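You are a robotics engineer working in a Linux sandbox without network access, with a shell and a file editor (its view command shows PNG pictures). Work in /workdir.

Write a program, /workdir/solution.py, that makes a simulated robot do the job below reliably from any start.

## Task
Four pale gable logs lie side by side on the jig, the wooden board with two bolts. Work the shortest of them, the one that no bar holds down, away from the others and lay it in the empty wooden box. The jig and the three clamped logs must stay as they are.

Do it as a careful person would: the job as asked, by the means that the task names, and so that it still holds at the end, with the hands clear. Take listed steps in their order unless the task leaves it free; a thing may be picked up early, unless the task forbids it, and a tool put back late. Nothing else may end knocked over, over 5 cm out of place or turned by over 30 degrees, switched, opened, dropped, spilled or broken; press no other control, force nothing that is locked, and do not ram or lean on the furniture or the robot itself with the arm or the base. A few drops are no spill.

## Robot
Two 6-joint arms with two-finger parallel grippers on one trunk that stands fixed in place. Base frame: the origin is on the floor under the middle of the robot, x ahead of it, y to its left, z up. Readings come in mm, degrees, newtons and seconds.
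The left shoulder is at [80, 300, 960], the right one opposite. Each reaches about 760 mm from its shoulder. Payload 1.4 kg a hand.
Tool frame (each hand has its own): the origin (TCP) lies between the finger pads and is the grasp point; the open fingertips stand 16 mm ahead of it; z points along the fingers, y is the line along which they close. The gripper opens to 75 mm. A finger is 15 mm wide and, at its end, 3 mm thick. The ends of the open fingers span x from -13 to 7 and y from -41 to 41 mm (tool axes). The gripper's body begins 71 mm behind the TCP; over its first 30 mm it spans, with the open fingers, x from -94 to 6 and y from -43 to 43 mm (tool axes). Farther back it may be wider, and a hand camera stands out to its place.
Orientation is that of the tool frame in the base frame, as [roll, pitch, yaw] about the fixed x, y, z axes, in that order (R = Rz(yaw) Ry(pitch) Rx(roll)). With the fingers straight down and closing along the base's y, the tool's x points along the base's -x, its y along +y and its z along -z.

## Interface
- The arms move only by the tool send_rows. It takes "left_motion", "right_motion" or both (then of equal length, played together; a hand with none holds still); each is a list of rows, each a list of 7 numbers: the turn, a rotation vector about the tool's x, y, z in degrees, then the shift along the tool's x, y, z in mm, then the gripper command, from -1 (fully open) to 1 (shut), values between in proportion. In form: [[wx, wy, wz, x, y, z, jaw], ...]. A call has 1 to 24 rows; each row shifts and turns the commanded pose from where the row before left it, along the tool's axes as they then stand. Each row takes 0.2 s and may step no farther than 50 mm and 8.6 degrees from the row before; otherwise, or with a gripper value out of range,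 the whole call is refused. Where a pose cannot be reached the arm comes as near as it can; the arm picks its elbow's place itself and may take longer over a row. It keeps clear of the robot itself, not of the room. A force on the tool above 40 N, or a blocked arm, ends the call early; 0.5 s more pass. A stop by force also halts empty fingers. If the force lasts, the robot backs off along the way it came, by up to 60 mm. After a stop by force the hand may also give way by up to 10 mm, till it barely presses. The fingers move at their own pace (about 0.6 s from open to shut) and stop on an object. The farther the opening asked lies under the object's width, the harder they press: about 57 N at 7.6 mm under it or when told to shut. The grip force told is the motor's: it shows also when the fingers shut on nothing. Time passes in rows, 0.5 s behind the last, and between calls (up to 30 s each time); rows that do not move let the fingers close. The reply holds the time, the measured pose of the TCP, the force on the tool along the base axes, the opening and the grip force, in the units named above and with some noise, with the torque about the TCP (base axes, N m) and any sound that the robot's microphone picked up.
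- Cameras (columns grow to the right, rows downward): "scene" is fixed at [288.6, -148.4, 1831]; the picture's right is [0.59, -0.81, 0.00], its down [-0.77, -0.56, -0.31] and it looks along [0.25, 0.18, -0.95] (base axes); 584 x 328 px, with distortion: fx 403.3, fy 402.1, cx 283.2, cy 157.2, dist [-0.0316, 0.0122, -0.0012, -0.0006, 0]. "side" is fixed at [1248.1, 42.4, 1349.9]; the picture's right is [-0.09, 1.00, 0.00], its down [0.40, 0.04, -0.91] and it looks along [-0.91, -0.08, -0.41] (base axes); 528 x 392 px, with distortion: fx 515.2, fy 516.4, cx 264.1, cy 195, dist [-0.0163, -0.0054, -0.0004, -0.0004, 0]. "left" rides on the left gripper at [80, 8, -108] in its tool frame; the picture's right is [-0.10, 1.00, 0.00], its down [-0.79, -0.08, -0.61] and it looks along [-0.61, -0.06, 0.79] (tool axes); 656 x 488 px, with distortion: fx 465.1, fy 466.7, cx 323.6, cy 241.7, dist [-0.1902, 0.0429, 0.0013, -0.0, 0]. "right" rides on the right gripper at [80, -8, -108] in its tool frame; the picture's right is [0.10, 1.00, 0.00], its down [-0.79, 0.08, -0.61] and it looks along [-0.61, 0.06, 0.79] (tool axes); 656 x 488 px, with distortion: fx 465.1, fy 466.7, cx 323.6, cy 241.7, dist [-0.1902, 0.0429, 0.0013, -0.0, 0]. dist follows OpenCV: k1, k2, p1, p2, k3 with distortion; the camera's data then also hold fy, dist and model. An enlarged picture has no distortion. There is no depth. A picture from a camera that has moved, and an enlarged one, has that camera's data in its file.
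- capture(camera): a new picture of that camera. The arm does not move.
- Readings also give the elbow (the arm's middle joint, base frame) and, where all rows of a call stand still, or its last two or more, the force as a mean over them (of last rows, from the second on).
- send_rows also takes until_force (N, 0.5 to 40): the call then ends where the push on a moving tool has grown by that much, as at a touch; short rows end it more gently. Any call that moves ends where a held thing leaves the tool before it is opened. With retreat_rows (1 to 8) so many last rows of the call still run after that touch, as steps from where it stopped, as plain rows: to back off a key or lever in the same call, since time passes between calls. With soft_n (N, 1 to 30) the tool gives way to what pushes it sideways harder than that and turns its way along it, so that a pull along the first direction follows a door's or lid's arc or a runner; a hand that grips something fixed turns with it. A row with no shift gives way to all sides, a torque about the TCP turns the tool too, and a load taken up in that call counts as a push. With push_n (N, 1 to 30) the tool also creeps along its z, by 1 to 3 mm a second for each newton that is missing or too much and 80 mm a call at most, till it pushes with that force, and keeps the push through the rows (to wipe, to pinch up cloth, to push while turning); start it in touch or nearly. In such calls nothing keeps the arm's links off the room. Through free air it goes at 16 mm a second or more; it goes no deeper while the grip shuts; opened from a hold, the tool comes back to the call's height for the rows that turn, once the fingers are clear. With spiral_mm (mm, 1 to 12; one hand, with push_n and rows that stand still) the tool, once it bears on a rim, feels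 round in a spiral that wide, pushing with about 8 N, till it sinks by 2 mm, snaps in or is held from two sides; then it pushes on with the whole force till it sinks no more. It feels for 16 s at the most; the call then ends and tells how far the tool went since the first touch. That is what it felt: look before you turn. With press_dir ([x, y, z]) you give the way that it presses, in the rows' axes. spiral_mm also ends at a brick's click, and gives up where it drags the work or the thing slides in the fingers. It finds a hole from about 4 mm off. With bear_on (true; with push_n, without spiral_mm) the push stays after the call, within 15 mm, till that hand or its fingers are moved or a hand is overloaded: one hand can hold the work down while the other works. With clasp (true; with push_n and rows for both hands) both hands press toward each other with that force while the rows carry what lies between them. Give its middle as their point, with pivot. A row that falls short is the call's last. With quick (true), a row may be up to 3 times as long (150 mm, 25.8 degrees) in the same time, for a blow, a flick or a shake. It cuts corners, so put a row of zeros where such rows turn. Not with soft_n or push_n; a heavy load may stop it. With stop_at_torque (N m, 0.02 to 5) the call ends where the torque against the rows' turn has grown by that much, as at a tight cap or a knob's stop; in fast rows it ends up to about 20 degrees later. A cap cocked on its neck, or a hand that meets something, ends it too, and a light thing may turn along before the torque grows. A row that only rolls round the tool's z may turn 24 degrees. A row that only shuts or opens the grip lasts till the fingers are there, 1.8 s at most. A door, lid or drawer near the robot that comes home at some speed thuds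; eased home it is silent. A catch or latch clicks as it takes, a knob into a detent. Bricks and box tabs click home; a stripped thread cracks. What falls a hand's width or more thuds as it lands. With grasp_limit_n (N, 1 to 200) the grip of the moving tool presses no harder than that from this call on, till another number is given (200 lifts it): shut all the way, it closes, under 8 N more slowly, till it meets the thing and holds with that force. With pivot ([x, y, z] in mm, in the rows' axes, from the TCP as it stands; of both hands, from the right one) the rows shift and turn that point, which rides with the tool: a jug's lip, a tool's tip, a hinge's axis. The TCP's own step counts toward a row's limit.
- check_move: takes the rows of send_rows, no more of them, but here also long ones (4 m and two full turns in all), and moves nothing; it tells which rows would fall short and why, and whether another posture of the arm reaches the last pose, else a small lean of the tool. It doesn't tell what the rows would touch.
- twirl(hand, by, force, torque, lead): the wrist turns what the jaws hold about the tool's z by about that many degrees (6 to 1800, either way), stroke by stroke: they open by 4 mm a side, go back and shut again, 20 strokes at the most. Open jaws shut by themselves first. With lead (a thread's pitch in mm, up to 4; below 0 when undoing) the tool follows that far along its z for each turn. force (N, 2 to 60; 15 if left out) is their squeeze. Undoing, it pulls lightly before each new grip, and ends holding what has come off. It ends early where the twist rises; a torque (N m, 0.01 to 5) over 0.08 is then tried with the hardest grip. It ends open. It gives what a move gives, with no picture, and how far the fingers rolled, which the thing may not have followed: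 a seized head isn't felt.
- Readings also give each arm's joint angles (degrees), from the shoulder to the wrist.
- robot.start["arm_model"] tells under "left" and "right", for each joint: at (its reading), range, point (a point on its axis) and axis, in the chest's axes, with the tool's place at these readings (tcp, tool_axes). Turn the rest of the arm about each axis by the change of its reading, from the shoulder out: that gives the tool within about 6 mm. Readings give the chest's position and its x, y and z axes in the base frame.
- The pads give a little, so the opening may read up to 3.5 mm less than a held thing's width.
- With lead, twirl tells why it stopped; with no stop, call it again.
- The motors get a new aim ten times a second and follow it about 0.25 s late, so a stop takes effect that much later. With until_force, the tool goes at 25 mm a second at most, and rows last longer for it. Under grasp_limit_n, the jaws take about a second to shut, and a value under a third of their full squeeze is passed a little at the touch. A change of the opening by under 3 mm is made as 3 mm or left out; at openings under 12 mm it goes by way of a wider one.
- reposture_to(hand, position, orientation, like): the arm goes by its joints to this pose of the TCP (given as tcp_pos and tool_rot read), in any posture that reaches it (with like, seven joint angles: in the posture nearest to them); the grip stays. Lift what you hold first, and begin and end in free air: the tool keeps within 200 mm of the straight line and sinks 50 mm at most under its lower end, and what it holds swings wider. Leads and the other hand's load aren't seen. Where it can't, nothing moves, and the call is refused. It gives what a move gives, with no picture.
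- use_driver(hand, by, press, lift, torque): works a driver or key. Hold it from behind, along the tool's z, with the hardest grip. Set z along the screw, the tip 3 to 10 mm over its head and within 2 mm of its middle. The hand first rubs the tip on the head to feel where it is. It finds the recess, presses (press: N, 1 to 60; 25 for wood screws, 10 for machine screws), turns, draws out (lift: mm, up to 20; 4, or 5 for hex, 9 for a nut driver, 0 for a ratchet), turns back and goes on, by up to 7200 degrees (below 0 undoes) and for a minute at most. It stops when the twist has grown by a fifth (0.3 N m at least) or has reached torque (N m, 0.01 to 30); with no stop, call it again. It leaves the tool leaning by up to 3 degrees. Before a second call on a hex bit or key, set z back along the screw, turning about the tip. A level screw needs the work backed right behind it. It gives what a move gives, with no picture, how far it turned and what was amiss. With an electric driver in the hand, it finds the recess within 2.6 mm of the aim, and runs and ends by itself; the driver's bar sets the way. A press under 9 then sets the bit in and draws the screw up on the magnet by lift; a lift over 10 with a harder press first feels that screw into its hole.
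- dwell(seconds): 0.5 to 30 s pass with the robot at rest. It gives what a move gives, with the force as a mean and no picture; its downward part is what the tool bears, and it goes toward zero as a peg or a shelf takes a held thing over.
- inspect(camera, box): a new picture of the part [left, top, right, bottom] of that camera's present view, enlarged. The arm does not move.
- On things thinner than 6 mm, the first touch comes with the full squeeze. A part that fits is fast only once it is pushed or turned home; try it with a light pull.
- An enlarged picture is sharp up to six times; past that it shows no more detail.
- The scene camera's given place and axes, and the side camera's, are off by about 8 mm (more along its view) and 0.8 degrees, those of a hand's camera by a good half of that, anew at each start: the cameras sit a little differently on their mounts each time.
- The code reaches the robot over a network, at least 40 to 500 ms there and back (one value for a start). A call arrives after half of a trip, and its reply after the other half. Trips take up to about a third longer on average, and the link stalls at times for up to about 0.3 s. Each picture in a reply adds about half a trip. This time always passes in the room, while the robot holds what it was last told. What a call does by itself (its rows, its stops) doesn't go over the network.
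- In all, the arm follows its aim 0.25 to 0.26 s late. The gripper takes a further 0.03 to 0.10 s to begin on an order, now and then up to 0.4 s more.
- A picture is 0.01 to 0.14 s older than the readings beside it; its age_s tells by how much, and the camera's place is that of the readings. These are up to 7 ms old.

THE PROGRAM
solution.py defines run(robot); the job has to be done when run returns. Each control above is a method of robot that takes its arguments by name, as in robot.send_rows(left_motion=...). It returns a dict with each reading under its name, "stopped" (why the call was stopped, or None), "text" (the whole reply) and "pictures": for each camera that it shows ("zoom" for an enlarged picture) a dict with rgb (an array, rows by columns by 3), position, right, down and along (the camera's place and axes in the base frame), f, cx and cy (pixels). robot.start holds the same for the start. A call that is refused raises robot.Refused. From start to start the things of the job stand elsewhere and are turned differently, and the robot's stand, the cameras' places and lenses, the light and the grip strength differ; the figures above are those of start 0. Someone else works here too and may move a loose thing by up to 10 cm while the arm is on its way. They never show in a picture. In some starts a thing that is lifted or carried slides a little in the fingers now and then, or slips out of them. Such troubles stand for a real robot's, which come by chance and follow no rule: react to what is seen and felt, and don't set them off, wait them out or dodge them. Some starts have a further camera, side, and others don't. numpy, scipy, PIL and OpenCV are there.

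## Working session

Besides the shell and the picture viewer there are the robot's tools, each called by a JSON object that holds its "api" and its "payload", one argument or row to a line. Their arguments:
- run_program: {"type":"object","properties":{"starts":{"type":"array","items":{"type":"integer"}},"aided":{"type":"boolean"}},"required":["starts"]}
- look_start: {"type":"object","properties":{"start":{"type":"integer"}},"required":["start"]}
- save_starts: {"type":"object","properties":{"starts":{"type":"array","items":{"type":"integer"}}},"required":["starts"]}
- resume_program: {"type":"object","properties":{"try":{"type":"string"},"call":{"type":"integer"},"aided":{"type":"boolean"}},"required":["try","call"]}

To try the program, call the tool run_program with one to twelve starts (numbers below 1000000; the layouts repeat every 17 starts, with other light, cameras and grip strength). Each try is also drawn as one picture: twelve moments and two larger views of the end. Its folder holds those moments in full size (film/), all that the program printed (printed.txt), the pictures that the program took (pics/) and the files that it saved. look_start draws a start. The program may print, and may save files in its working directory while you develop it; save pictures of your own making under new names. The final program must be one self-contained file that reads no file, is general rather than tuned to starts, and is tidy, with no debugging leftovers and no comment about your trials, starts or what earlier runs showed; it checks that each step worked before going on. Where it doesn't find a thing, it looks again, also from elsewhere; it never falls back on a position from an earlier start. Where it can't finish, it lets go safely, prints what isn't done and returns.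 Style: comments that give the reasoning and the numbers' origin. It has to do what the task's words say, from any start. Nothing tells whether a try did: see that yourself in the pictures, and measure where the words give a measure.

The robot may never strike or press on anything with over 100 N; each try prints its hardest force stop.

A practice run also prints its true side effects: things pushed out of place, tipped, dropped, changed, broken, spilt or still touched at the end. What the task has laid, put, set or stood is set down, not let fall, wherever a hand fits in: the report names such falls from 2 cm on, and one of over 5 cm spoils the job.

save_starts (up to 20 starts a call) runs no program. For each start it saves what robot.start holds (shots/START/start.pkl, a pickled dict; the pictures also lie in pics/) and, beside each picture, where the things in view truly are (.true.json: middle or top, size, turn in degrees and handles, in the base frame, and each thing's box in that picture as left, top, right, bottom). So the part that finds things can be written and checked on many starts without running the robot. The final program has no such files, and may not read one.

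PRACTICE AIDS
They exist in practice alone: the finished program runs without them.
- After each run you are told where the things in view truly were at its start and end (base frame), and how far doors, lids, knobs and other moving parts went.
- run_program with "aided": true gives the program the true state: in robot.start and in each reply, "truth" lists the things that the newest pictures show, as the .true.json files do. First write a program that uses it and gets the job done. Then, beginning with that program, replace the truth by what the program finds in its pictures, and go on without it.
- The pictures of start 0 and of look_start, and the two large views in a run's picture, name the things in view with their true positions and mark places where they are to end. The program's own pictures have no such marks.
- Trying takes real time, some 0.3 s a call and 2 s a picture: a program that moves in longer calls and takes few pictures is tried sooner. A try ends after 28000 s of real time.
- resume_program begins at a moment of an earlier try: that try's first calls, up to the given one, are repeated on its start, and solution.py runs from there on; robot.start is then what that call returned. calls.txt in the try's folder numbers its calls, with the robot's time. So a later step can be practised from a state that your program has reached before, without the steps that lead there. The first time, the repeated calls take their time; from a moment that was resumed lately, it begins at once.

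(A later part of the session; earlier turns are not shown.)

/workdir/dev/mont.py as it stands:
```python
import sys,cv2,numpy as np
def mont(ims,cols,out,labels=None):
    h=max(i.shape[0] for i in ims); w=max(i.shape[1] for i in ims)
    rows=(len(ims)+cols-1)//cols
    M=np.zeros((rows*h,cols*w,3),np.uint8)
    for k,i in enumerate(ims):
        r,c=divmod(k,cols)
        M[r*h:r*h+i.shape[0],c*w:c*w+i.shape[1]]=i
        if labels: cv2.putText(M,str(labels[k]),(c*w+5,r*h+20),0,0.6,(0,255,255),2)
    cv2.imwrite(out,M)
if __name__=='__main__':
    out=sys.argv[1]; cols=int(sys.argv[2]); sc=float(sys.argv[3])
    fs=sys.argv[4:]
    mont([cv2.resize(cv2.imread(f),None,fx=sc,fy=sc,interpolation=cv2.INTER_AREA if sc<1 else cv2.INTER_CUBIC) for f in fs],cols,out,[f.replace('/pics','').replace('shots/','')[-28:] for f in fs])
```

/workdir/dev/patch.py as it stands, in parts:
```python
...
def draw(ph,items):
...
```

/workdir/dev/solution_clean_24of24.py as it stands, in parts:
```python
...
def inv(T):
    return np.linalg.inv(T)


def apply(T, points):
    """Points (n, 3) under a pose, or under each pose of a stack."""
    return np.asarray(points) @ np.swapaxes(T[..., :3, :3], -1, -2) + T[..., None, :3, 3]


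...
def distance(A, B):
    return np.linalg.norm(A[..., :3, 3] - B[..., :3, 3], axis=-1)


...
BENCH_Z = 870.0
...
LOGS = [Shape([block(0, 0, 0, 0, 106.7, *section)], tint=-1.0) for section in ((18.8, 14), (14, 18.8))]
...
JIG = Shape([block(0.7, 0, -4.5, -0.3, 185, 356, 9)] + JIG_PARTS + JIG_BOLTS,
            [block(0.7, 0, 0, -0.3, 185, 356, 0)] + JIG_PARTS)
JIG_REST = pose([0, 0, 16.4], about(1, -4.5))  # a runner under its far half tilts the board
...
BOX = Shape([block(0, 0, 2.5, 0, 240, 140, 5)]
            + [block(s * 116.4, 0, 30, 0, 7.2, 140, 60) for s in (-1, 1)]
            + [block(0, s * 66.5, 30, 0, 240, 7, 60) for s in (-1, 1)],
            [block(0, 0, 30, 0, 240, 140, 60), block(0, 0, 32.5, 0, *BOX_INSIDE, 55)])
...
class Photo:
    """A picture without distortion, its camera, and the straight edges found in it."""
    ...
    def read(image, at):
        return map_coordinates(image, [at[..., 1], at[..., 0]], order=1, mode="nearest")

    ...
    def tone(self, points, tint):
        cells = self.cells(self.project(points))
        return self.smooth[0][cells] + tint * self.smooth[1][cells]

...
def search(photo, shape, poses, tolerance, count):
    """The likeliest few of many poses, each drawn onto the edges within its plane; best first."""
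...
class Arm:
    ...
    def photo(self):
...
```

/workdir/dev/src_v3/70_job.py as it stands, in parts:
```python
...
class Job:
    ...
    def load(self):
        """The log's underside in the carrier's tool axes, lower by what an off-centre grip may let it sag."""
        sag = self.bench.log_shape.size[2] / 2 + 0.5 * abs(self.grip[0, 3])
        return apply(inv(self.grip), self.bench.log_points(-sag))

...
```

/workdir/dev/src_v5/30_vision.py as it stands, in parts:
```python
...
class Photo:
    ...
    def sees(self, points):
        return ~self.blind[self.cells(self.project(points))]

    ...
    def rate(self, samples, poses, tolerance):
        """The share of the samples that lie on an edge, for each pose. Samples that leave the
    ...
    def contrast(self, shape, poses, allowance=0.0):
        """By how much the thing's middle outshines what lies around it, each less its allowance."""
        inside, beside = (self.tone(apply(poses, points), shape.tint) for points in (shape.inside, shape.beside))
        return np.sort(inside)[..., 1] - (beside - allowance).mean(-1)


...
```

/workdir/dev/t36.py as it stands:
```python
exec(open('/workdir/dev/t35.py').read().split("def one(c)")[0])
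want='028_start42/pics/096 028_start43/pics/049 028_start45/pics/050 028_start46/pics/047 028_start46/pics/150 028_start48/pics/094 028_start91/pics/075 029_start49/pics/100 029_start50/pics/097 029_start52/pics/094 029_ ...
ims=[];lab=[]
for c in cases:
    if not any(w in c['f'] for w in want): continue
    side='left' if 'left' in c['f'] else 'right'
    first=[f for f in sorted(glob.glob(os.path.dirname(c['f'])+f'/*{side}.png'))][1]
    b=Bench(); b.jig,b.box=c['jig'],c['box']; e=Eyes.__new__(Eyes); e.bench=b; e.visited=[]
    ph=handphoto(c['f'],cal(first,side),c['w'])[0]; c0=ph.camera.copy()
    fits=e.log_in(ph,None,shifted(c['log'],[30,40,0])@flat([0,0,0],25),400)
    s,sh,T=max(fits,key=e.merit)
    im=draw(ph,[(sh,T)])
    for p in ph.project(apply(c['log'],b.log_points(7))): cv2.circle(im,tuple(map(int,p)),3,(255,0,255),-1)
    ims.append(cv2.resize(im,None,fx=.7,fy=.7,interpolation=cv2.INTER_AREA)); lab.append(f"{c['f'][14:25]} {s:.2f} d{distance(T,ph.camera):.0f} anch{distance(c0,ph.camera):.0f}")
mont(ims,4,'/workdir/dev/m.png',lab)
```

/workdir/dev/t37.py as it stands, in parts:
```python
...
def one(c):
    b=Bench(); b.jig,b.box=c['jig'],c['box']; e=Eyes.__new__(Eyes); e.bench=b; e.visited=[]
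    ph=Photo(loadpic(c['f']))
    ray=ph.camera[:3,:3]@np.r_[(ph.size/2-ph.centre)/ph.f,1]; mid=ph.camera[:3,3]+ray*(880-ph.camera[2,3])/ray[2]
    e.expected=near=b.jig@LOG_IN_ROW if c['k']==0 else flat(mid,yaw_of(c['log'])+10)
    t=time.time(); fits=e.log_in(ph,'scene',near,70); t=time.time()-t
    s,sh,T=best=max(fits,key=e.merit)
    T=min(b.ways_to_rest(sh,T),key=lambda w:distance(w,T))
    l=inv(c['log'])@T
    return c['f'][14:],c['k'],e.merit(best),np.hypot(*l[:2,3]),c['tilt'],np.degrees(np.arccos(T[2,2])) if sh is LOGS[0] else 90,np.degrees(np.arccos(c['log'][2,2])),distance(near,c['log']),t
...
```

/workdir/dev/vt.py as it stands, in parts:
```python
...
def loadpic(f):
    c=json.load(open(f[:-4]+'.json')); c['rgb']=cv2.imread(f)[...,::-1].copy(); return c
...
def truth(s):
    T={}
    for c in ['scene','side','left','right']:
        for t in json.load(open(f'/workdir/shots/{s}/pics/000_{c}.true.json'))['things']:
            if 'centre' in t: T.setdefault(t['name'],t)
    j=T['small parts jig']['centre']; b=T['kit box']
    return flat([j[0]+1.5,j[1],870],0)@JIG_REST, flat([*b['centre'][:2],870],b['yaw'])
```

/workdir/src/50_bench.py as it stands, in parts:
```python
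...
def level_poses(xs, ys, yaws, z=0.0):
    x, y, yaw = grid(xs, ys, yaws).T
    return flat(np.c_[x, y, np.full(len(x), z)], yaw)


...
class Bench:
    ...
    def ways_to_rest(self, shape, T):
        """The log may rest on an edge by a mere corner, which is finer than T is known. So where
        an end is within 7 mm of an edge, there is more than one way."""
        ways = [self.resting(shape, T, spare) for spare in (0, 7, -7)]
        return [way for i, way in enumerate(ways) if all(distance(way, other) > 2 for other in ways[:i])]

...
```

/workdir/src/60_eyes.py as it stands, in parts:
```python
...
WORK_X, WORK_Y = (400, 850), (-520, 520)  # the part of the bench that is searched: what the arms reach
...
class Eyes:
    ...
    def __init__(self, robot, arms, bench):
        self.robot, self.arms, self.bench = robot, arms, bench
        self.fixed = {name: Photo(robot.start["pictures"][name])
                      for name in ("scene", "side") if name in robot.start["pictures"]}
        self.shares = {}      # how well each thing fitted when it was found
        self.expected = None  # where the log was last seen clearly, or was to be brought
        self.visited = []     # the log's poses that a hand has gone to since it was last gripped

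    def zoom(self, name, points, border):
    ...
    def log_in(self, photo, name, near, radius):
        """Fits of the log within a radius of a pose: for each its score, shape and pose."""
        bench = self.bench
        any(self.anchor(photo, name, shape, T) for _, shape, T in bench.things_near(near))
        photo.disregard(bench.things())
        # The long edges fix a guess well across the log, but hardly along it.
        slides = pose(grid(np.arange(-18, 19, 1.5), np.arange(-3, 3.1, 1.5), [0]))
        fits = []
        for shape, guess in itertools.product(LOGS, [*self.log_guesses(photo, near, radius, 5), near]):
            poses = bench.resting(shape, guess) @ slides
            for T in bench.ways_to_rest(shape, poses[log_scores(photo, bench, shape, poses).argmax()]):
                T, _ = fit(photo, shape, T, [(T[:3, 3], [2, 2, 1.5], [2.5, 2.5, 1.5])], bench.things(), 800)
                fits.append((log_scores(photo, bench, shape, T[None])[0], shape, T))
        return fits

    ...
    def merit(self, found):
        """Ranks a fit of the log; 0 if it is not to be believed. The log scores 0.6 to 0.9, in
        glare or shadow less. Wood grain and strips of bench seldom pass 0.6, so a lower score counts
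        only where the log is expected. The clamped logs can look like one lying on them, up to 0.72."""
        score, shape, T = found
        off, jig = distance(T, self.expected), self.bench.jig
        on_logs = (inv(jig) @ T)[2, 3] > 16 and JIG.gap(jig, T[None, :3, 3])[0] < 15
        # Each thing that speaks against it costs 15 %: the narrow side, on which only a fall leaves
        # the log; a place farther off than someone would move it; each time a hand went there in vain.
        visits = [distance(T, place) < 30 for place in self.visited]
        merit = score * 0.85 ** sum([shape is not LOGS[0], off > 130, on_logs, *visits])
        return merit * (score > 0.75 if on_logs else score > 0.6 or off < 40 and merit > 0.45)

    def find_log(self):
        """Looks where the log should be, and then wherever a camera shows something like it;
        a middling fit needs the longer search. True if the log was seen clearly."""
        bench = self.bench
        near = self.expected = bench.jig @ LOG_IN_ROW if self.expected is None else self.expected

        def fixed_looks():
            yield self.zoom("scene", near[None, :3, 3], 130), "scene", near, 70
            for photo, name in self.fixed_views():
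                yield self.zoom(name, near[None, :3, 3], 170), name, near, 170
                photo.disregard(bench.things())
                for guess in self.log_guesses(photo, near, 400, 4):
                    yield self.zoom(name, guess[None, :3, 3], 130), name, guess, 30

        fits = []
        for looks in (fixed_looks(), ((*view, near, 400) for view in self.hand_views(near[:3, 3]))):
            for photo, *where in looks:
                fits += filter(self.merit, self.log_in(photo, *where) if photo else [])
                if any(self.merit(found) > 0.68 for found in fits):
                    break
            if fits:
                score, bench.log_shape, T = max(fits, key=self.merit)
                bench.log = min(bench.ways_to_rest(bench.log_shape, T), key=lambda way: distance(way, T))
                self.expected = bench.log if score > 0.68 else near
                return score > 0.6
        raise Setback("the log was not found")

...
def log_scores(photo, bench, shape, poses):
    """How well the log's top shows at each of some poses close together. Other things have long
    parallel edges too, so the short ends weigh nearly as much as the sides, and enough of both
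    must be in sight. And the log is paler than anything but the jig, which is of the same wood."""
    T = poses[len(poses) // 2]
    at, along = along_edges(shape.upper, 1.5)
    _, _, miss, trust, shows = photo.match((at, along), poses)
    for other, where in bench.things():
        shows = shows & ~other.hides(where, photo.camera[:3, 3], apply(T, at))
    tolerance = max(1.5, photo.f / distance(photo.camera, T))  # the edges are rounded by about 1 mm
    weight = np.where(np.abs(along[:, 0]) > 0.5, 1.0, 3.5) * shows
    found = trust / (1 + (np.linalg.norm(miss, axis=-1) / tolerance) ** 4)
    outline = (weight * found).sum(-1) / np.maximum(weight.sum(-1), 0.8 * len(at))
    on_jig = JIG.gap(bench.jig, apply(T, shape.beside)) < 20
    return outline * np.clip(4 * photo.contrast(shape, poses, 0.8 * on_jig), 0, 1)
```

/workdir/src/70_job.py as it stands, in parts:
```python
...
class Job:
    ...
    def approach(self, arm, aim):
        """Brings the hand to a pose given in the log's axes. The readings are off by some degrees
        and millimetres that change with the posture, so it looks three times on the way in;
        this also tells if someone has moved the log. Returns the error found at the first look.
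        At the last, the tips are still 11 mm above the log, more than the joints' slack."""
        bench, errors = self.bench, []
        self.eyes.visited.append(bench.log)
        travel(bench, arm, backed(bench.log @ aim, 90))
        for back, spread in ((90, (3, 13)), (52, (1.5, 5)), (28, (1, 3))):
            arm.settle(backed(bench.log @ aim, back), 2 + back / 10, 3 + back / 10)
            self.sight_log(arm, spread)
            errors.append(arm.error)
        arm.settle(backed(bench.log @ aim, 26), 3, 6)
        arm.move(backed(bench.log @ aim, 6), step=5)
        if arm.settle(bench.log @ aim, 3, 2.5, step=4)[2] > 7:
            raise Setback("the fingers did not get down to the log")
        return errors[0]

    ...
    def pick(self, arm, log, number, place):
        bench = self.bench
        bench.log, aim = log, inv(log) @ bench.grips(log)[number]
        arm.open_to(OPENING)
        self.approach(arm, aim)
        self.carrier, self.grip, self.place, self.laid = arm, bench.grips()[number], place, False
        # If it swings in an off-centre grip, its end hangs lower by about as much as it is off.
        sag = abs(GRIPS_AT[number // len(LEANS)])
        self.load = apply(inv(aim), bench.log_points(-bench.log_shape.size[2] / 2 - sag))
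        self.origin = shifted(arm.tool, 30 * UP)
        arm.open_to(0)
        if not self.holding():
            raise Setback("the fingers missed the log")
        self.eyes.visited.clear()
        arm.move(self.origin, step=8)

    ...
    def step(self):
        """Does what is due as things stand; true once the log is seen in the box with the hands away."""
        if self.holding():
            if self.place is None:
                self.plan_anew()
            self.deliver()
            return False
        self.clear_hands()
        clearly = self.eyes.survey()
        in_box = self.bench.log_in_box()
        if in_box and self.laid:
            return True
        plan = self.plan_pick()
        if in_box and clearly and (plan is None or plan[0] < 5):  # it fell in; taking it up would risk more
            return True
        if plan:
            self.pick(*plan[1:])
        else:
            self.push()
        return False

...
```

{"api": "run_program", "payload": {
  "starts": [126,133],
  "aided": true
}}

```text
start 126: the program ran to its end; ended at 84 s after 37 calls; force stops 0; side effects: none; picture: runs/036_start126/film.png
truly, at the start (base frame, mm): shortest gable log middle [586.0, 221.0, 887.0], turned -60.0 degrees; kit box top [628.0, -59.0, 875.0], turned -1.0 degrees; short gable log middle [602.0, 231.0, 888.0], turned -60.0 degrees; long gable log middle [619.0, 241.0, 890.0], turned -60.0 degrees; longest gable log middle [636.0, 251.0, 891.0], turned -60.0 degrees; long hold-down bar middle [659.0, 247.0, 906.0], turned -33.0 degrees; left wing nut middle [661.0, 245.0, 921.0], turned -90.0 degrees; small parts jig middle [667.0, 280.0, 905.0], turned -90.0 degrees; heel block middle [665.0, 121.0, 893.0],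 turned -60.0 degrees; heel block middle [717.0, 211.0, 897.0], turned -120.0 degrees; kit box middle [628.0, -59.0, 900.0], turned -1.0 degrees; sanding block middle [800.0, -320.0, 885.0], turned -82.0 degrees; eraser middle [785.0, 440.0, 876.0], turned -102.0 degrees; pine offcut middle [791.0, -140.0, 877.0], turned -133.0 degrees; pine offcut middle [800.0, -95.0, 877.0], turned -9.0 degrees
truly, at the end (base frame, mm): shortest gable log middle [586.0, 221.0, 887.0], turned -60.0 degrees; kit box top [628.0, -59.0, 875.0], turned -1.0 degrees; short gable log middle [602.0, 231.0, 888.0], turned -60.0 degrees; long gable log middle [619.0, 241.0, 890.0], turned -60.0 degrees; longest gable log middle [636.0, 251.0, 891.0], turned -60.0 degrees; long hold-down bar middle [659.0, 247.0, 906.0], turned -33.0 degrees; left wing nut middle [661.0, 245.0, 921.0], turned -90.0 degrees; small parts jig middle [667.0, 280.0, 905.0], turned -90.0 degrees; heel block middle [665.0, 121.0, 893.0], turned -60.0 degrees; heel block middle [717.0, 211.0, 897.0], turned -120.0 degrees
The shortest log lies in the box.

start 133: the program ran to its end; ended at 464 s after 191 calls; force stops 0; side effects: none; picture: runs/036_start133/film.png
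truly, at the start (base frame, mm): shortest gable log middle [586.0, 171.0, 887.0], turned -60.0 degrees; kit box top [675.0, -161.0, 875.0], turned 98.0 degrees; short gable log middle [602.0, 181.0, 888.0], turned -60.0 degrees; long gable log middle [619.0, 191.0, 890.0], turned -60.0 degrees; longest gable log middle [636.0, 201.0, 891.0], turned -60.0 degrees; small parts jig middle [667.0, 230.0, 905.0], turned -90.0 degrees; long hold-down bar middle [659.0, 197.0, 906.0], turned -33.0 degrees; left wing nut middle [661.0, 195.0, 921.0], turned -90.0 degrees; kit box middle [675.0, -161.0, 900.0], turned 98.0 degrees; heel block middle [717.0, 161.0, 897.0], turned -120.0 degrees; heel block middle [665.0, 71.0, 893.0], turned -60.0 degrees; eraser middle [785.0, 390.0, 876.0], turned -102.0 degrees; sanding block middle [800.0, -370.0, 885.0], turned -82.0 degrees; pine offcut middle [791.0, -190.0, 877.0], turned -133.0 degrees; pine offcut middle [800.0, -145.0, 877.0], turned -9.0 degrees; pine offcut middle [794.0, -100.0, 877.0], turned -125.0 degrees
truly, at the end (base frame, mm): shortest gable log middle [586.0, 171.0, 887.0], turned -60.0 degrees; kit box top [675.0, -161.0, 875.0], turned 98.0 degrees; short gable log middle [602.0, 181.0, 888.0], turned -60.0 degrees; long gable log middle [619.0, 191.0, 890.0], turned -60.0 degrees; longest gable log middle [636.0, 201.0, 891.0], turned -60.0 degrees; long hold-down bar middle [659.0, 197.0, 906.0], turned -33.0 degrees; left wing nut middle [661.0, 195.0, 921.0], turned -90.0 degrees; small parts jig middle [667.0, 230.0, 905.0], turned -90.0 degrees; kit box middle [675.0, -161.0, 900.0], turned 98.0 degrees
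Setback: the log is not where it was seen
Setback: the log was not found
Setback: the log was not found
Setback: the log was not found
Setback: the log was not found
Setback: the log was not found
Not done: the shortest log was not seen lying in the box.
```

```bash
cd /workdir && for s in 126 133; do echo == $s; grep -E "log_in|SURVEY|!!|PLAN|PUSH" runs/036_start$s/log.txt | sed -E 's/SURVEY.*log (\[[^]]*\]) (\[[^]]*\]) in.*/S \1 \2/; s/None r=400 score//' | cut -c1-110 | head -14; done
cat > dev/t38.py <<'E'
exec(open('/workdir/dev/vt.py').read())
res=pickle.load(open('/workdir/dev/cand.pkl','rb'))
for c,out in res[:2]: c['log']=max(out,key=lambda x:x[4])[3]
bad=('028_start91/pics/012','028_start91/pics/060','020_start32/pics/067','020_start32/pics/129','029_start54/pics/012','029_start59/pics/014')
res=[r for r in res if not any(b in r[0]['f'] for b in bad)]
def mk(q): return lambda ins,bes,oj: np.sort(ins)[1]-(np.quantile(bes-0.8*oj,q) if q else (bes-0.8*oj).mean())
for n,con in dict(mean=mk(0),med=mk(.5),q62=mk(.62),q72=mk(.72)).items():
    tr,fa,cs=[],[],[]
    for c,out in res:
        t=x=(0,0)
        for sh,w,vv,T,o,ins,bes,oj in out:
            if vv!=1: continue
            k=con(ins,bes,oj); s=o*np.clip(4*k,0,1); l=(inv(c['log'])@T)
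            if abs(l[0,3])<6 and abs(l[1,3])<6 and abs(l[0,0])>.98: t=max(t,(s,k))
            elif distance(T,c['log'])>110 or abs(l[1,3])>24: x=max(x,(s,k))
        tr.append(t[0]); fa.append(x[0]); cs.append(t[1])
    print(n,'true',np.sort(tr)[[0,1,2,3,5,10,25]].round(2).tolist(),'contrast',np.sort(cs)[[0,1,2,3,5,10,25,128]].round(2).tolist(),'false',np.sort(fa)[::-1][[0,1,2,5,10,25,128]].round(2).tolist())
E
python dev/t38.py
```

```text
== 126
  log_in#6  0.49 LOG [598.3 201.9 886.8] [  5.2  -2.7 -59.9]
  log_in#8  0.43 LOG [598.3 201.3 887. ] [  5.2  -3.1 -60.2]
  log_in#10  0.69 LOGe [607.8 -36.6 884.2] [-0.2  0.4  0. ]
  log_in#13  0.31 LOGe [847.  102.1 879.5] [ 0.1  0.3 91.1]
S [607.8 -36.6 884.4] [0. 0. 0.]
PLAN None
== 133
  log_in#12  0.50 LOG [657.  120.8 906.5] [ -5.3   1.8 121.1]
  log_in#15  0.45 LOG [596.4 164.7 888.7] [  5.8  -1.9 -60.1]
  log_in#17  0.31 LOGe [645.   21.5 879.4] [-0.  -0.1  0.4]
  log_in#19  0.21 LOG [590.4 168.7 886.8] [  5.   -2.9 -58.9]
S [596.4 164.7 901.2] [  9.   -2.  -60.1]
PLAN (3.6, 'left', -60, -2, 38, '[540.  -8. 877.] [ 0.  0. 12.]')
!! pick the log is not where it was seen
  log_in#30  0.38 LOG [583.  168.4 885.5] [  5.   -1.5 -59.2]
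  log_in#33  0.45 LOG [582.6 169.6 886.1] [  5.4  -1.9 -59.4]
  log_in#35  0.31 LOGe [641.6  21.7 879.4] [-0.  -0.1  0.4]
  log_in#37  0.29 LOG [590.3 168.9 886.5] [  5.7  -1.9 -59.7]
!! survey the log was not found
  log_in#42  0.44 LOG [582.9 168.9 885.5] [  4.6  -1.2 -59.6]
  log_in#45  0.46 LOG [582.6 169.5 886.1] [  5.3  -1.8 -59.4]
mean true [0.62, 0.65, 0.66, 0.69, 0.71, 0.73, 0.76] contrast [0.37, 0.42, 0.47, 0.48, 0.52, 0.56, 0.64, 0.87] false [0.76, 0.71, 0.71, 0.65, 0.61, 0.55, 0.4]
med true [0.62, 0.65, 0.66, 0.69, 0.71, 0.73, 0.76] contrast [0.41, 0.47, 0.5, 0.52, 0.52, 0.55, 0.6, 0.76] false [0.76, 0.71, 0.71, 0.65, 0.61, 0.52, 0.36]
q62 true [0.33, 0.62, 0.64, 0.66, 0.71, 0.73, 0.76] contrast [0.11, 0.22, 0.25, 0.25, 0.35, 0.46, 0.51, 0.71] false [0.76, 0.71, 0.71, 0.65, 0.61, 0.51, 0.33]
q72 true [0.01, 0.15, 0.2, 0.26, 0.61, 0.71, 0.76] contrast [0.01, 0.05, 0.16, 0.19, 0.21, 0.27, 0.4, 0.66] false [0.76, 0.71, 0.71, 0.65, 0.61, 0.49, 0.22]
```

```bash
cd /workdir && python - <<'E'
def sub(f,a,b):
    s=open(f).read(); assert s.count(a)==1,(f,a); open(f,'w').write(s.replace(a,b))
f='src/60_eyes.py'
sub(f,'''                fits.append((log_scores(photo, bench, shape, T[None])[0], shape, T))
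''','''                rest = min(bench.ways_to_rest(shape, T), key=lambda way: distance(way, T))
                fits.append((log_scores(photo, bench, shape, T[None])[0], shape, rest))
''')
sub(f,'''                score, bench.log_shape, T = max(fits, key=self.merit)
                bench.log = min(bench.ways_to_rest(bench.log_shape, T), key=lambda way: distance(way, T))
                self.expected = bench.log if score > 0.68 else near
                return score > 0.6
''','''                best = score, bench.log_shape, bench.log = max(fits, key=self.merit)
                self.expected = bench.log if self.merit(best) > 0.68 else near
                self.tried.append(bench.log)
                return score > 0.6
''')
sub(f,'''        self.visited = []     # the log's poses that a hand has gone to since it was last gripped
''','''        self.tried = []       # where it was taken to lie, each time since it was last gripped
''')
sub(f,'''        # the log; a place farther off than someone would move it; each time a hand went there in vain.
        visits = [distance(T, place) < 30 for place in self.visited]
        merit = score * 0.85 ** sum([shape is not LOGS[0], off > 130, on_logs, *visits])
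''','''        # the log; a place farther off than someone would move it; each time that place was tried in vain.
        in_vain = [distance(T, place) < 30 for place in self.tried]
        merit = score * 0.85 ** sum([shape is not LOGS[0], off > 130, on_logs, *in_vain])
''')
sub(f,'np.clip(4 * photo.contrast(shape, poses, 0.8 * on_jig), 0, 1)','np.clip(3 * photo.contrast(shape, poses, 0.8 * on_jig), 0, 1)')
sub('src/30_vision.py','(beside - allowance).mean(-1)','np.median(beside - allowance, axis=-1)')
f='src/70_job.py'
sub(f,'''        self.eyes.visited.append(bench.log)
''','')
sub(f,'self.eyes.visited.clear()','self.eyes.tried.clear()')
sub(f,'''        if in_box and clearly and (plan is None or plan[0] < 5):  # it fell in; taking it up would risk more
''','''        fell_in = in_box and clearly and self.grip is not None
        if fell_in and (plan is None or plan[0] < 5):  # taking it up again would risk more
''')
E
sed -i 's/e.visited=/e.tried=/' dev/t35.py dev/t36.py dev/t37.py; grep -n "contrast" src/*.py | cut -c1-150
```

```text
src/30_vision.py:146:    def contrast(self, shape, poses, allowance=0.0):
src/30_vision.py:212:        return photo.rate(shape.top, T, tolerance) + 0.3 * np.tanh(np.maximum(photo.contrast(shape, T), 0))
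src/60_eyes.py:214:    return outline * np.clip(3 * photo.contrast(shape, poses, 0.8 * on_jig), 0, 1)
```

```bash
cd /workdir && cat > dev/t39.py <<'E'
import os; os.environ['OMP_NUM_THREADS']='1'; os.environ['OPENBLAS_NUM_THREADS']='1'
exec(open('/workdir/dev/vt.py').read())
cv2.setNumThreads(1)
from multiprocessing import Pool
from collections import Counter
seen={}
for d in sorted(glob.glob('/workdir/runs/0[123][0-9]_start*')):
    if int(os.path.basename(d)[:3])<17: continue
    fs=sorted(glob.glob(d+'/pics/*scene.png'))
    if len(fs)>1: seen[int(d.split('start')[1])]=fs[1]
new=Photo.contrast
def old(self,shape,poses,allowance=0.0):
    i,b=(self.tone(apply(poses,p),shape.tint) for p in (shape.inside,shape.beside)); return np.sort(i)[...,1]-(b-allowance).mean(-1)
def one(it):
    s,f=it; ph=Photo(loadpic(f)); jig,box=truth(s%17); out=[s]
    for shape,rest,T in ((JIG,JIG_REST,jig),(BOX,np.eye(4),box)):
        poses=level_poses(np.arange(*WORK_X,11),np.arange(*WORK_Y,11),np.arange(0,360,6),BENCH_Z)@rest
        for fn in (old,new):
            Photo.contrast=fn
            r=[i for i,G in enumerate(search(ph,shape,poses,4,6)) if np.linalg.norm((G-T)[:2,3])<50 and (abs(G[:3,0]@T[:3,0]) if shape is BOX else G[:3,0]@T[:3,0])>.99]
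            out.append(r[0] if r else 9)
    return out
if __name__=='__main__':
    with Pool(2) as p: res=np.array(p.map(one,list(seen.items())))
    for k,n in enumerate(('jig mean','jig median','box mean','box median')): print(n,sorted(Counter(res[:,k+1].tolist()).items()))
    print(res[(res[:,1:]>0).any(1)])
E
time python dev/t39.py
```

```text
jig mean [(0, 82), (9, 1)]
jig median [(0, 79), (9, 4)]
box mean [(0, 83)]
box median [(0, 83)]
[[  33    9    9    0    0]
 [   9    0    9    0    0]
 [1011    0    9    0    0]
 [1017    0    9    0    0]]
real	3m50.833s
user	6m56.659s
sys	0m17.275s
```

```bash
cd /workdir && python - <<'E'
def sub(f,a,b):
    s=open(f).read(); assert s.count(a)==1,(f,a); open(f,'w').write(s.replace(a,b))
sub('src/30_vision.py','np.median(beside - allowance, axis=-1)','(beside - allowance).mean(-1)')
E
ls runs/*start33/pics/*scene.png; grep -E "fit#.*JIG" runs/020_start33/log.txt | head -12
cat > dev/t40.py <<'E'
exec(open('/workdir/dev/t39.py').read().split("new=Photo")[0])
ims=[]
for s in (33,9,1011,1017):
    f=seen[s]; ph=Photo(loadpic(f)); jig,box=truth(s%17)
    poses=level_poses(np.arange(*WORK_X,11),np.arange(*WORK_Y,11),np.arange(0,360,6),BENCH_Z)@JIG_REST
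    poses=poses[ph.sees(poses[:,:3,3])]
    r=ph.rate(JIG.top,poses,4); c=0.3*np.tanh(np.maximum(ph.contrast(JIG,poses),0)); m=r+c
    ok=(distance(poses,jig)<45)&(poses[:,:3,0]@jig[:3,0]>.99)
    i=np.nonzero(ok)[0][m[ok].argmax()]
    mm=m.copy(); n=0
    while True:
        k=mm.argmax(); T=poses[k]
        if ok[k]: break
        mm[(distance(poses,T)<20)&(poses[:,:3,0]@T[:3,0]>.95)]=-1; n+=1
    print(s,f,'true',r[i].round(2),c[i].round(2),'best',r[m.argmax()].round(2),c[m.argmax()].round(2),'coarse rank',n)
    ims.append(draw(ph,[(JIG,poses[m.argmax()])],1.5))
mont(ims,2,'/workdir/dev/m.png')
E
python dev/t40.py
```

```text
runs/020_start33/pics/000_scene.png
runs/020_start33/pics/008_scene.png
runs/020_start33/pics/023_scene.png
runs/020_start33/pics/025_scene.png
runs/020_start33/pics/140_scene.png
runs/020_start33/pics/189_scene.png
  fit#3 JIG 0.14 d [ 3.7 -3.9 -0.4] [ 0. -0. -2.]
  fit#4 JIG 0.07 d [4.5 5.  0.1] [-0.   0.   0.5]
  fit#5 JIG 0.06 d [3.7 1.2 0.1] [-0.  -0.   0.2]
  fit#6 JIG 0.04 d [ 4.1 -0.8  0. ] [0. 0. 1.]
  fit#7 JIG 0.07 d [1.9 8.6 0.9] [-0.  -0.   0.6]
  fit#8 JIG 0.07 d [10.   6.6 -0.4] [-0.   0.  -1.5]
  fit#9 JIG 0.10 d [ 3.4 -0.9 -5.6] [0.1 0.2 0.8]
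  fit#10 JIG 0.24 d [ -5.1 -14.9  -0.5] [ 0.3 -1.3 -0.9]
  fit#11 JIG 0.24 d [-6.8 -3.1  9.2] [-0.  -0.2 -0.4]
  fit#12 JIG 0.24 d [-11.8   3.8   6.5] [ 0.2 -0.3  0.6]
  fit#13 JIG 0.11 d [-7.5 -6.8 13.3] [0.2 0.1 0.7]
  fit#14 JIG 0.67 d [-6.6  4.9  2.7] [-0.3 -0.1 -4.5]
33 /workdir/runs/020_start33/pics/008_scene.png true 0.29 0.1 best 0.24 0.2 coarse rank 30
9 /workdir/runs/022_start9/pics/009_scene.png true 0.35 0.08 best 0.29 0.14 coarse rank 2
1011 /workdir/runs/030_start1011/pics/008_scene.png true 0.42 0.1 best 0.42 0.1 coarse rank 0
1017 /workdir/runs/031_start1017/pics/009_scene.png true 0.42 0.1 best 0.42 0.1 coarse rank 0
```

View /workdir/dev/m.png

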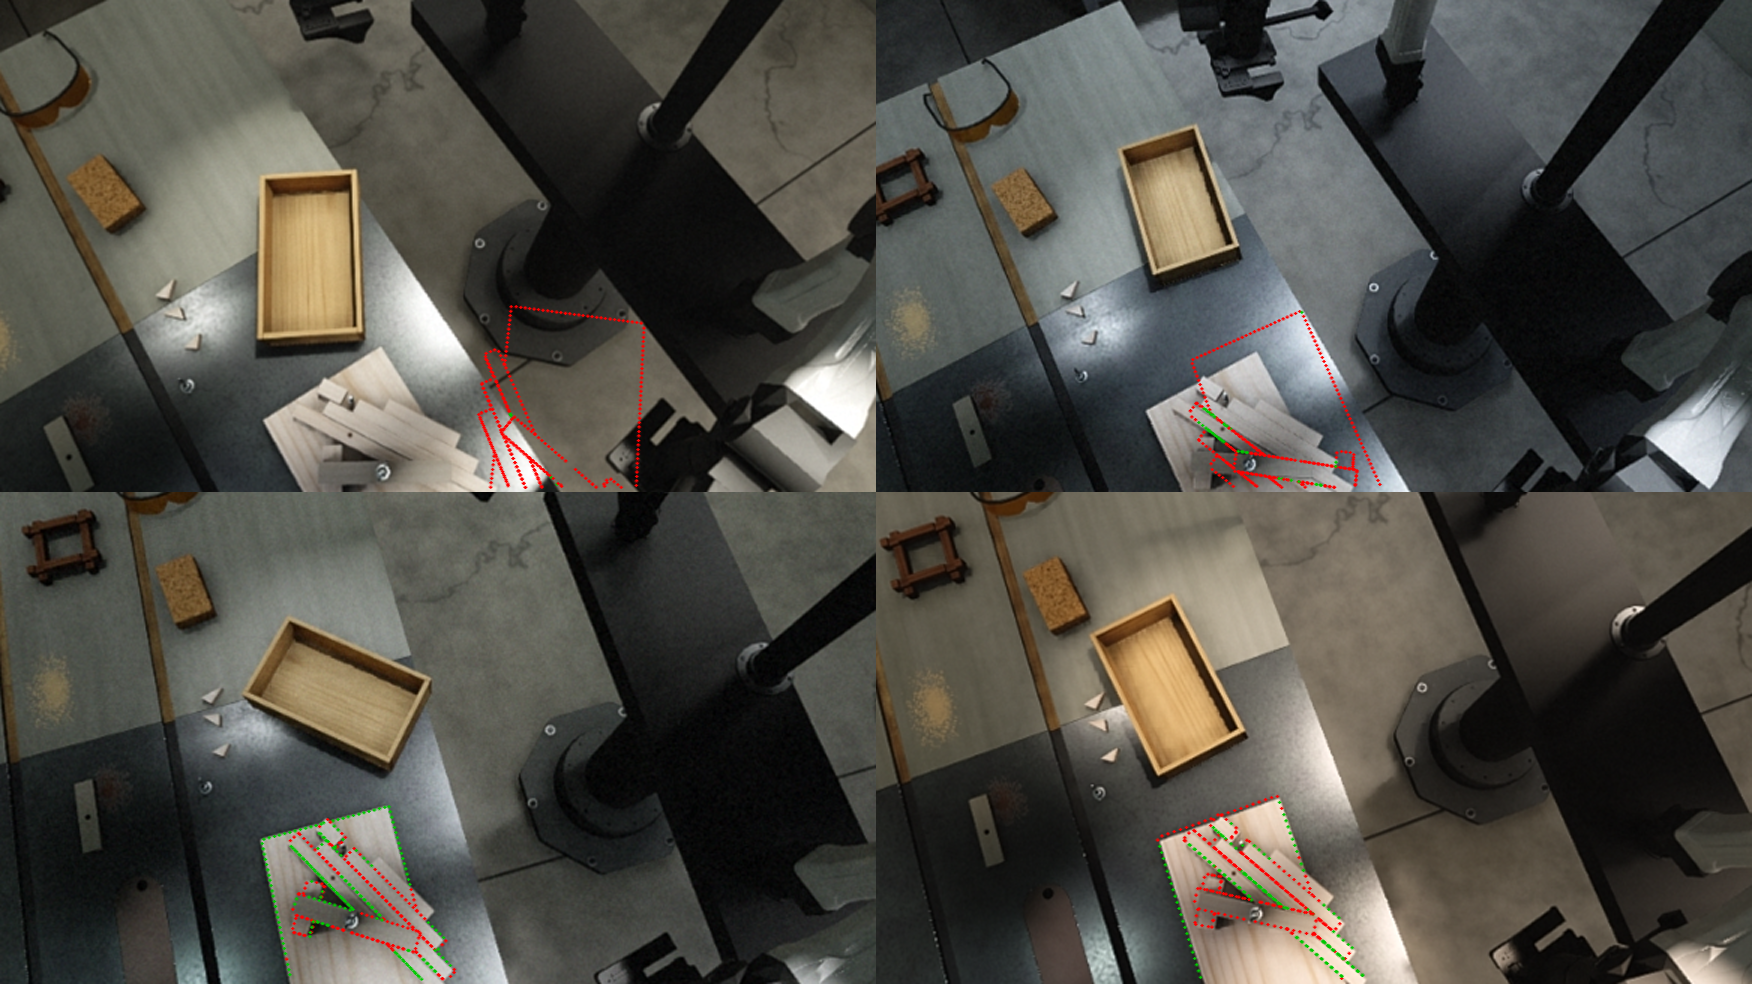

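```bash
cd /workdir; ls; ls src dev; wc -l src/*.py; cat dev/build.sh
```

```text
dev
pics
runs
shots
solution.py
src
start0
dev:
base.py
build.sh
cand.pkl
cases.pkl
errs.py
exp1.py
exp2.py
exp3.py
exp4.py
exp5.py
exp6.py
exp7.py
exp8.py
exp9.py
kin.py
m.png
m1.png
m2.png
mkset.py
mont.py
mount.pkl
patch.py
pushes.py
solution_clean_24of24.py
solution_v1.py
src_v2
src_v3
src_v4
src_v5
sum.py
t1.py
t10.py
t11.py
t12.py
t13.py
t2.py
t20.py
t21.py
t22.py
t3.py
t30.py
t31.py
t32.py
t33.py
t34.py
t35.py
t36.py
t37.py
t38.py
t39.py
t4.py
t40.py
t5.py
t6.py
t7.py
t8.py
t9.py
vt.py

src:
10_head.py
20_things.py
30_vision.py
35_hand.py
40_arm.py
50_bench.py
60_eyes.py
70_job.py
   90 src/10_head.py
  108 src/20_things.py
  232 src/30_vision.py
   51 src/35_hand.py
  169 src/40_arm.py
  184 src/50_bench.py
  216 src/60_eyes.py
  248 src/70_job.py
 1298 total
#!/bin/bash
cd /workdir; cat src/[0-9]*.py > solution.py
[ "$1" = dev ] && cat dev/patch.py >> solution.py
python -c "import ast;ast.parse(open('solution.py').read())" && wc -l solution.py
```

```bash
cd /workdir; cat src/60_eyes.py
```

```text
# --------------------------------------------------------------------------- finding the things
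WORK_X, WORK_Y = (400, 850), (-520, 520)  # the part of the bench that is searched: what the arms reach
PARKS = {side: pose([310, sign * 370, 990], pointing(sign * 10, 10)) for side, sign in (("left", 1), ("right", -1))}


def travel(bench, arm, goal, load=()):
    """Up, across and down to the goal, no higher than it takes to clear the things. An empty hand
    may be 20 mm off. One with a load has had a close look and is at most 10 off; it stays low,
    so that a log that slips doesn't fall far."""
    points = np.concatenate([hand_points(arm.width), fingertips(arm.width), np.reshape(load, (-1, 3))])
    lowest, clearance = max(arm.tool[2, 3], goal[2, 3]), 17 if len(load) else 32
    for height in np.arange(lowest, max(lowest + 1, BENCH_Z + 140), 4):
        A, B = (shifted(T, (height - T[2, 3]) * UP) for T in (arm.tool, goal))
        if len(bench.things()) == 2 and bench.gap(apply(between(A, B, 10, 5), points)).min() > clearance:
            break
    arm.move(A, B, goal)
    if not arm.aim_known:
        arm.renew_aim()


def camera_doubt(photo, name):
    """How far a camera is off, in degrees and mm: a fixed one (it has a name) as its data sheet
    says, and by up to 30 mm along its view; a hand's as far as the arm's readings."""
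    return (0.8, np.hypot(8, 18 * photo.camera[:3, 2])) if name else (3, 12)


class Eyes:
    """Finds the things with the fixed cameras, and with the hands' where those fail."""

    def __init__(self, robot, arms, bench):
        self.robot, self.arms, self.bench = robot, arms, bench
        self.fixed = {name: Photo(robot.start["pictures"][name])
                      for name in ("scene", "side") if name in robot.start["pictures"]}
        self.shares = {}      # how well each thing fitted when it was found
        self.expected = None  # where the log was last seen clearly, or was to be brought
        self.tried = []       # where it was taken to lie, each time since it was last gripped

    def zoom(self, name, points, border):
        """An enlarged picture of the points and a border (mm) around them, or None if out of view."""
        whole = self.fixed[name]
        at = whole.project(np.concatenate([points + d for d in ring(border)]))
        low, high = np.clip([at.min(0), at.max(0)], 0, whole.size).astype(int)
        if (high - low).min() < 12:
            return None
        return Photo(self.robot.inspect(camera=name, box=[*map(int, low), *map(int, high)])["pictures"]["zoom"])

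    def fixed_views(self):
        """A whole picture from each fixed camera, with its name."""
        for name in self.fixed:
            yield Photo(self.robot.capture(camera=name)["pictures"][name]), name

    def hand_views(self, target):
        """If the hands are free, the nearer one looks from 140 mm above the bench at the target,
        and then left, right and ahead."""
        for spot in np.array([target, [600, 200, 0], [600, -200, 0], [560, 0, 0]]):
            arm = min(self.arms, key=lambda arm: np.linalg.norm(arm.points[0] - spot))
            if any(distance(each.tool, PARKS[each.side]) > 30 for each in self.arms):
                return
            out = (spot - arm.points[0]) * [1, 1, 0]
            reach = np.linalg.norm(out)
            place = arm.points[0] * [1, 1, 0] + out / reach * np.clip(reach - 110, 300, 480) + (BENCH_Z + 140) * UP
            travel(self.bench, arm, pose(place, pointing(np.degrees(np.arctan2(out[1], out[0])), 5)))
            photo = arm.photo()
            travel(self.bench, arm, PARKS[arm.side])
            yield photo, None

    def anchor(self, photo, name, shape, T):
        """Corrects the picture's camera by a thing whose place is known."""
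        sources = [(photo.camera[:3, 3], *camera_doubt(photo, name))]
        seen, share = fit(photo, shape, T, sources, self.bench.things(but=shape), 6000)
        if share > 0.5 and len(photo.samples(shape, seen)[0]) > 100:
            photo.camera = T @ inv(seen) @ photo.camera
            return True
        return False

    def check(self, photo, name, shape, rest, guess):
        """Fits the jig or the box near a guess: its share of edges, and its pose on the bench."""
        if name:
            photo = self.zoom(name, apply(guess, shape.top[0]), 25)
        if photo is None:
            return 0.0, guess
        tilt, shift = camera_doubt(photo, name)
        sources = [(guess[:3, 3], [tilt, tilt, 2], shift)]
        T, share = fit(photo, shape, guess, sources, self.bench.things(but=shape), 8000)
        T = T @ inv(rest)
        return share, flat([*T[:2, 3], BENCH_Z], yaw_of(T)) @ rest

    def find(self, shape, rest, last, called):
        """True fits put 0.6 to 0.85 of the edges on the picture's, chance ones under 0.45."""
        best = (0.0, None) if last is None else self.check(None, "scene", shape, rest, last)
        if best[0] > 0.92 * self.shares.get(shape, 1):
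            return best[1]
        poses = level_poses(np.arange(*WORK_X, 11), np.arange(*WORK_Y, 11), np.arange(0, 360, 6), BENCH_Z) @ rest
        target = np.array([600, 0, 0]) if last is None else last[:3, 3]
        for photo, name in itertools.chain(self.fixed_views(), self.hand_views(target)):
            for guess in search(photo, shape, poses, 4 if name else 12, 6):
                best = max(best, self.check(photo, name, shape, rest, guess), key=lambda found: found[0])
                if best[0] > 0.65:
                    break
            if best[0] > 0.5:
                self.shares[shape] = best[0]
                return best[1]
        raise Setback(f"the {called} was not found")

    def find_box(self):
        self.bench.box = self.find(BOX, np.eye(4), self.bench.box, "box")

    def find_front(self):
        """The bench's front edge: of the long lines before the jig the last, since those of
        drawers and floor lie farther out."""
        bench = self.bench
        bench.overview = Photo(self.robot.capture(camera="scene")["pictures"]["scene"])
        nearest, y = apply(bench.jig, JIG.top[0])[:, 0].min(), bench.jig[1, 3] - 100
        lines = level_poses(np.arange(nearest - 180, nearest - 30, 1.0), [y], np.arange(-12, 12, 0.3), BENCH_Z)
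        line = along_edges(np.array([[[0, -200, 0], [0, 200, 0]]]), 6)
        middle = np.array([nearest - 90, y, BENCH_Z])
        zooms = ((self.zoom(name, line[0] + middle, 60), name) for name in self.fixed)
        for photo, name in itertools.chain(zooms, self.hand_views(middle)):
            if photo and (name or self.anchor(photo, None, JIG, bench.jig)):
                clear = lines[photo.rate(line, lines, 2 if name else 4) > 0.5]
                if len(clear):
                    bench.front = clear[clear[:, 0, 3].argmax()]
                    return
        raise Setback("the bench's front edge was not found")

    def log_in(self, photo, name, near, radius):
        """Fits of the log within a radius of a pose: for each its score, shape and pose."""
        bench = self.bench
        any(self.anchor(photo, name, shape, T) for _, shape, T in bench.things_near(near))
        photo.disregard(bench.things())
        # The long edges fix a guess well across the log, but hardly along it.
        slides = pose(grid(np.arange(-18, 19, 1.5), np.arange(-3, 3.1, 1.5), [0]))
        fits = []
        for shape, guess in itertools.product(LOGS, [*self.log_guesses(photo, near, radius, 5), near]):
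            poses = bench.resting(shape, guess) @ slides
            for T in bench.ways_to_rest(shape, poses[log_scores(photo, bench, shape, poses).argmax()]):
                T, _ = fit(photo, shape, T, [(T[:3, 3], [2, 2, 1.5], [2.5, 2.5, 1.5])], bench.things(), 800)
                rest = min(bench.ways_to_rest(shape, T), key=lambda way: distance(way, T))
                fits.append((log_scores(photo, bench, shape, T[None])[0], shape, rest))
        return fits

    def log_guesses(self, photo, near, radius, count):
        spots = grid(np.arange(*WORK_X, 4.0), np.arange(*WORK_Y, 4.0), [BENCH_Z])
        spots = spots[photo.sees(spots) & (np.linalg.norm((spots - near[:3, 3])[:, :2], axis=1) < radius)]
        spots[:, 2] = self.bench.ground(spots) + 7
        poses = flat(spots[:, None], np.arange(0, 180, 6)).reshape(-1, 4, 4)
        tolerance = max(2.0, 3.2 * photo.f / distance(photo.camera, near))  # 3.2 mm: half a step and half a turn
        return search(photo, LOGS[0], poses, tolerance, count)

    def merit(self, found):
        """Ranks a fit of the log; 0 if it is not to be believed. The log scores 0.6 to 0.9, in
        glare or shadow less. Wood grain and strips of bench seldom pass 0.6, so a lower score counts
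        only where the log is expected. The clamped logs can look like one lying on them, up to 0.72."""
        score, shape, T = found
        off, jig = distance(T, self.expected), self.bench.jig
        on_logs = (inv(jig) @ T)[2, 3] > 16 and JIG.gap(jig, T[None, :3, 3])[0] < 15
        # Each thing that speaks against it costs 15 %: the narrow side, on which only a fall leaves
        # the log; a place farther off than someone would move it; each time that place was tried in vain.
        in_vain = [distance(T, place) < 30 for place in self.tried]
        merit = score * 0.85 ** sum([shape is not LOGS[0], off > 130, on_logs, *in_vain])
        return merit * (score > 0.75 if on_logs else score > 0.6 or off < 40 and merit > 0.45)

    def find_log(self):
        """Looks where the log should be, and then wherever a camera shows something like it;
        a middling fit needs the longer search. True if the log was seen clearly."""
        bench = self.bench
        near = self.expected = bench.jig @ LOG_IN_ROW if self.expected is None else self.expected

        def fixed_looks():
            yield self.zoom("scene", near[None, :3, 3], 130), "scene", near, 70
            for photo, name in self.fixed_views():
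                yield self.zoom(name, near[None, :3, 3], 170), name, near, 170
                photo.disregard(bench.things())
                for guess in self.log_guesses(photo, near, 400, 4):
                    yield self.zoom(name, guess[None, :3, 3], 130), name, guess, 30

        fits = []
        for looks in (fixed_looks(), ((*view, near, 400) for view in self.hand_views(near[:3, 3]))):
            for photo, *where in looks:
                fits += filter(self.merit, self.log_in(photo, *where) if photo else [])
                if any(self.merit(found) > 0.68 for found in fits):
                    break
            if fits:
                best = score, bench.log_shape, bench.log = max(fits, key=self.merit)
                self.expected = bench.log if self.merit(best) > 0.68 else near
                self.tried.append(bench.log)
                return score > 0.6
        raise Setback("the log was not found")

    def survey(self):
        """Finds how everything stands now. True if the log was seen clearly."""
        bench = self.bench
        bench.jig = self.find(JIG, JIG_REST, bench.jig, "jig")
        self.find_box()
        if bench.front is None:
            self.find_front()
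        return self.find_log()


def log_scores(photo, bench, shape, poses):
    """How well the log's top shows at each of some poses close together. Other things have long
    parallel edges too, so the short ends weigh nearly as much as the sides, and enough of both
    must be in sight. And the log is paler than anything but the jig, which is of the same wood."""
    T = poses[len(poses) // 2]
    at, along = along_edges(shape.upper, 1.5)
    _, _, miss, trust, shows = photo.match((at, along), poses)
    for other, where in bench.things():
        shows = shows & ~other.hides(where, photo.camera[:3, 3], apply(T, at))
    tolerance = max(1.5, photo.f / distance(photo.camera, T))  # the edges are rounded by about 1 mm
    weight = np.where(np.abs(along[:, 0]) > 0.5, 1.0, 3.5) * shows
    found = trust / (1 + (np.linalg.norm(miss, axis=-1) / tolerance) ** 4)
    outline = (weight * found).sum(-1) / np.maximum(weight.sum(-1), 0.8 * len(at))
    on_jig = JIG.gap(bench.jig, apply(T, shape.beside)) < 20
    return outline * np.clip(3 * photo.contrast(shape, poses, 0.8 * on_jig), 0, 1)
```

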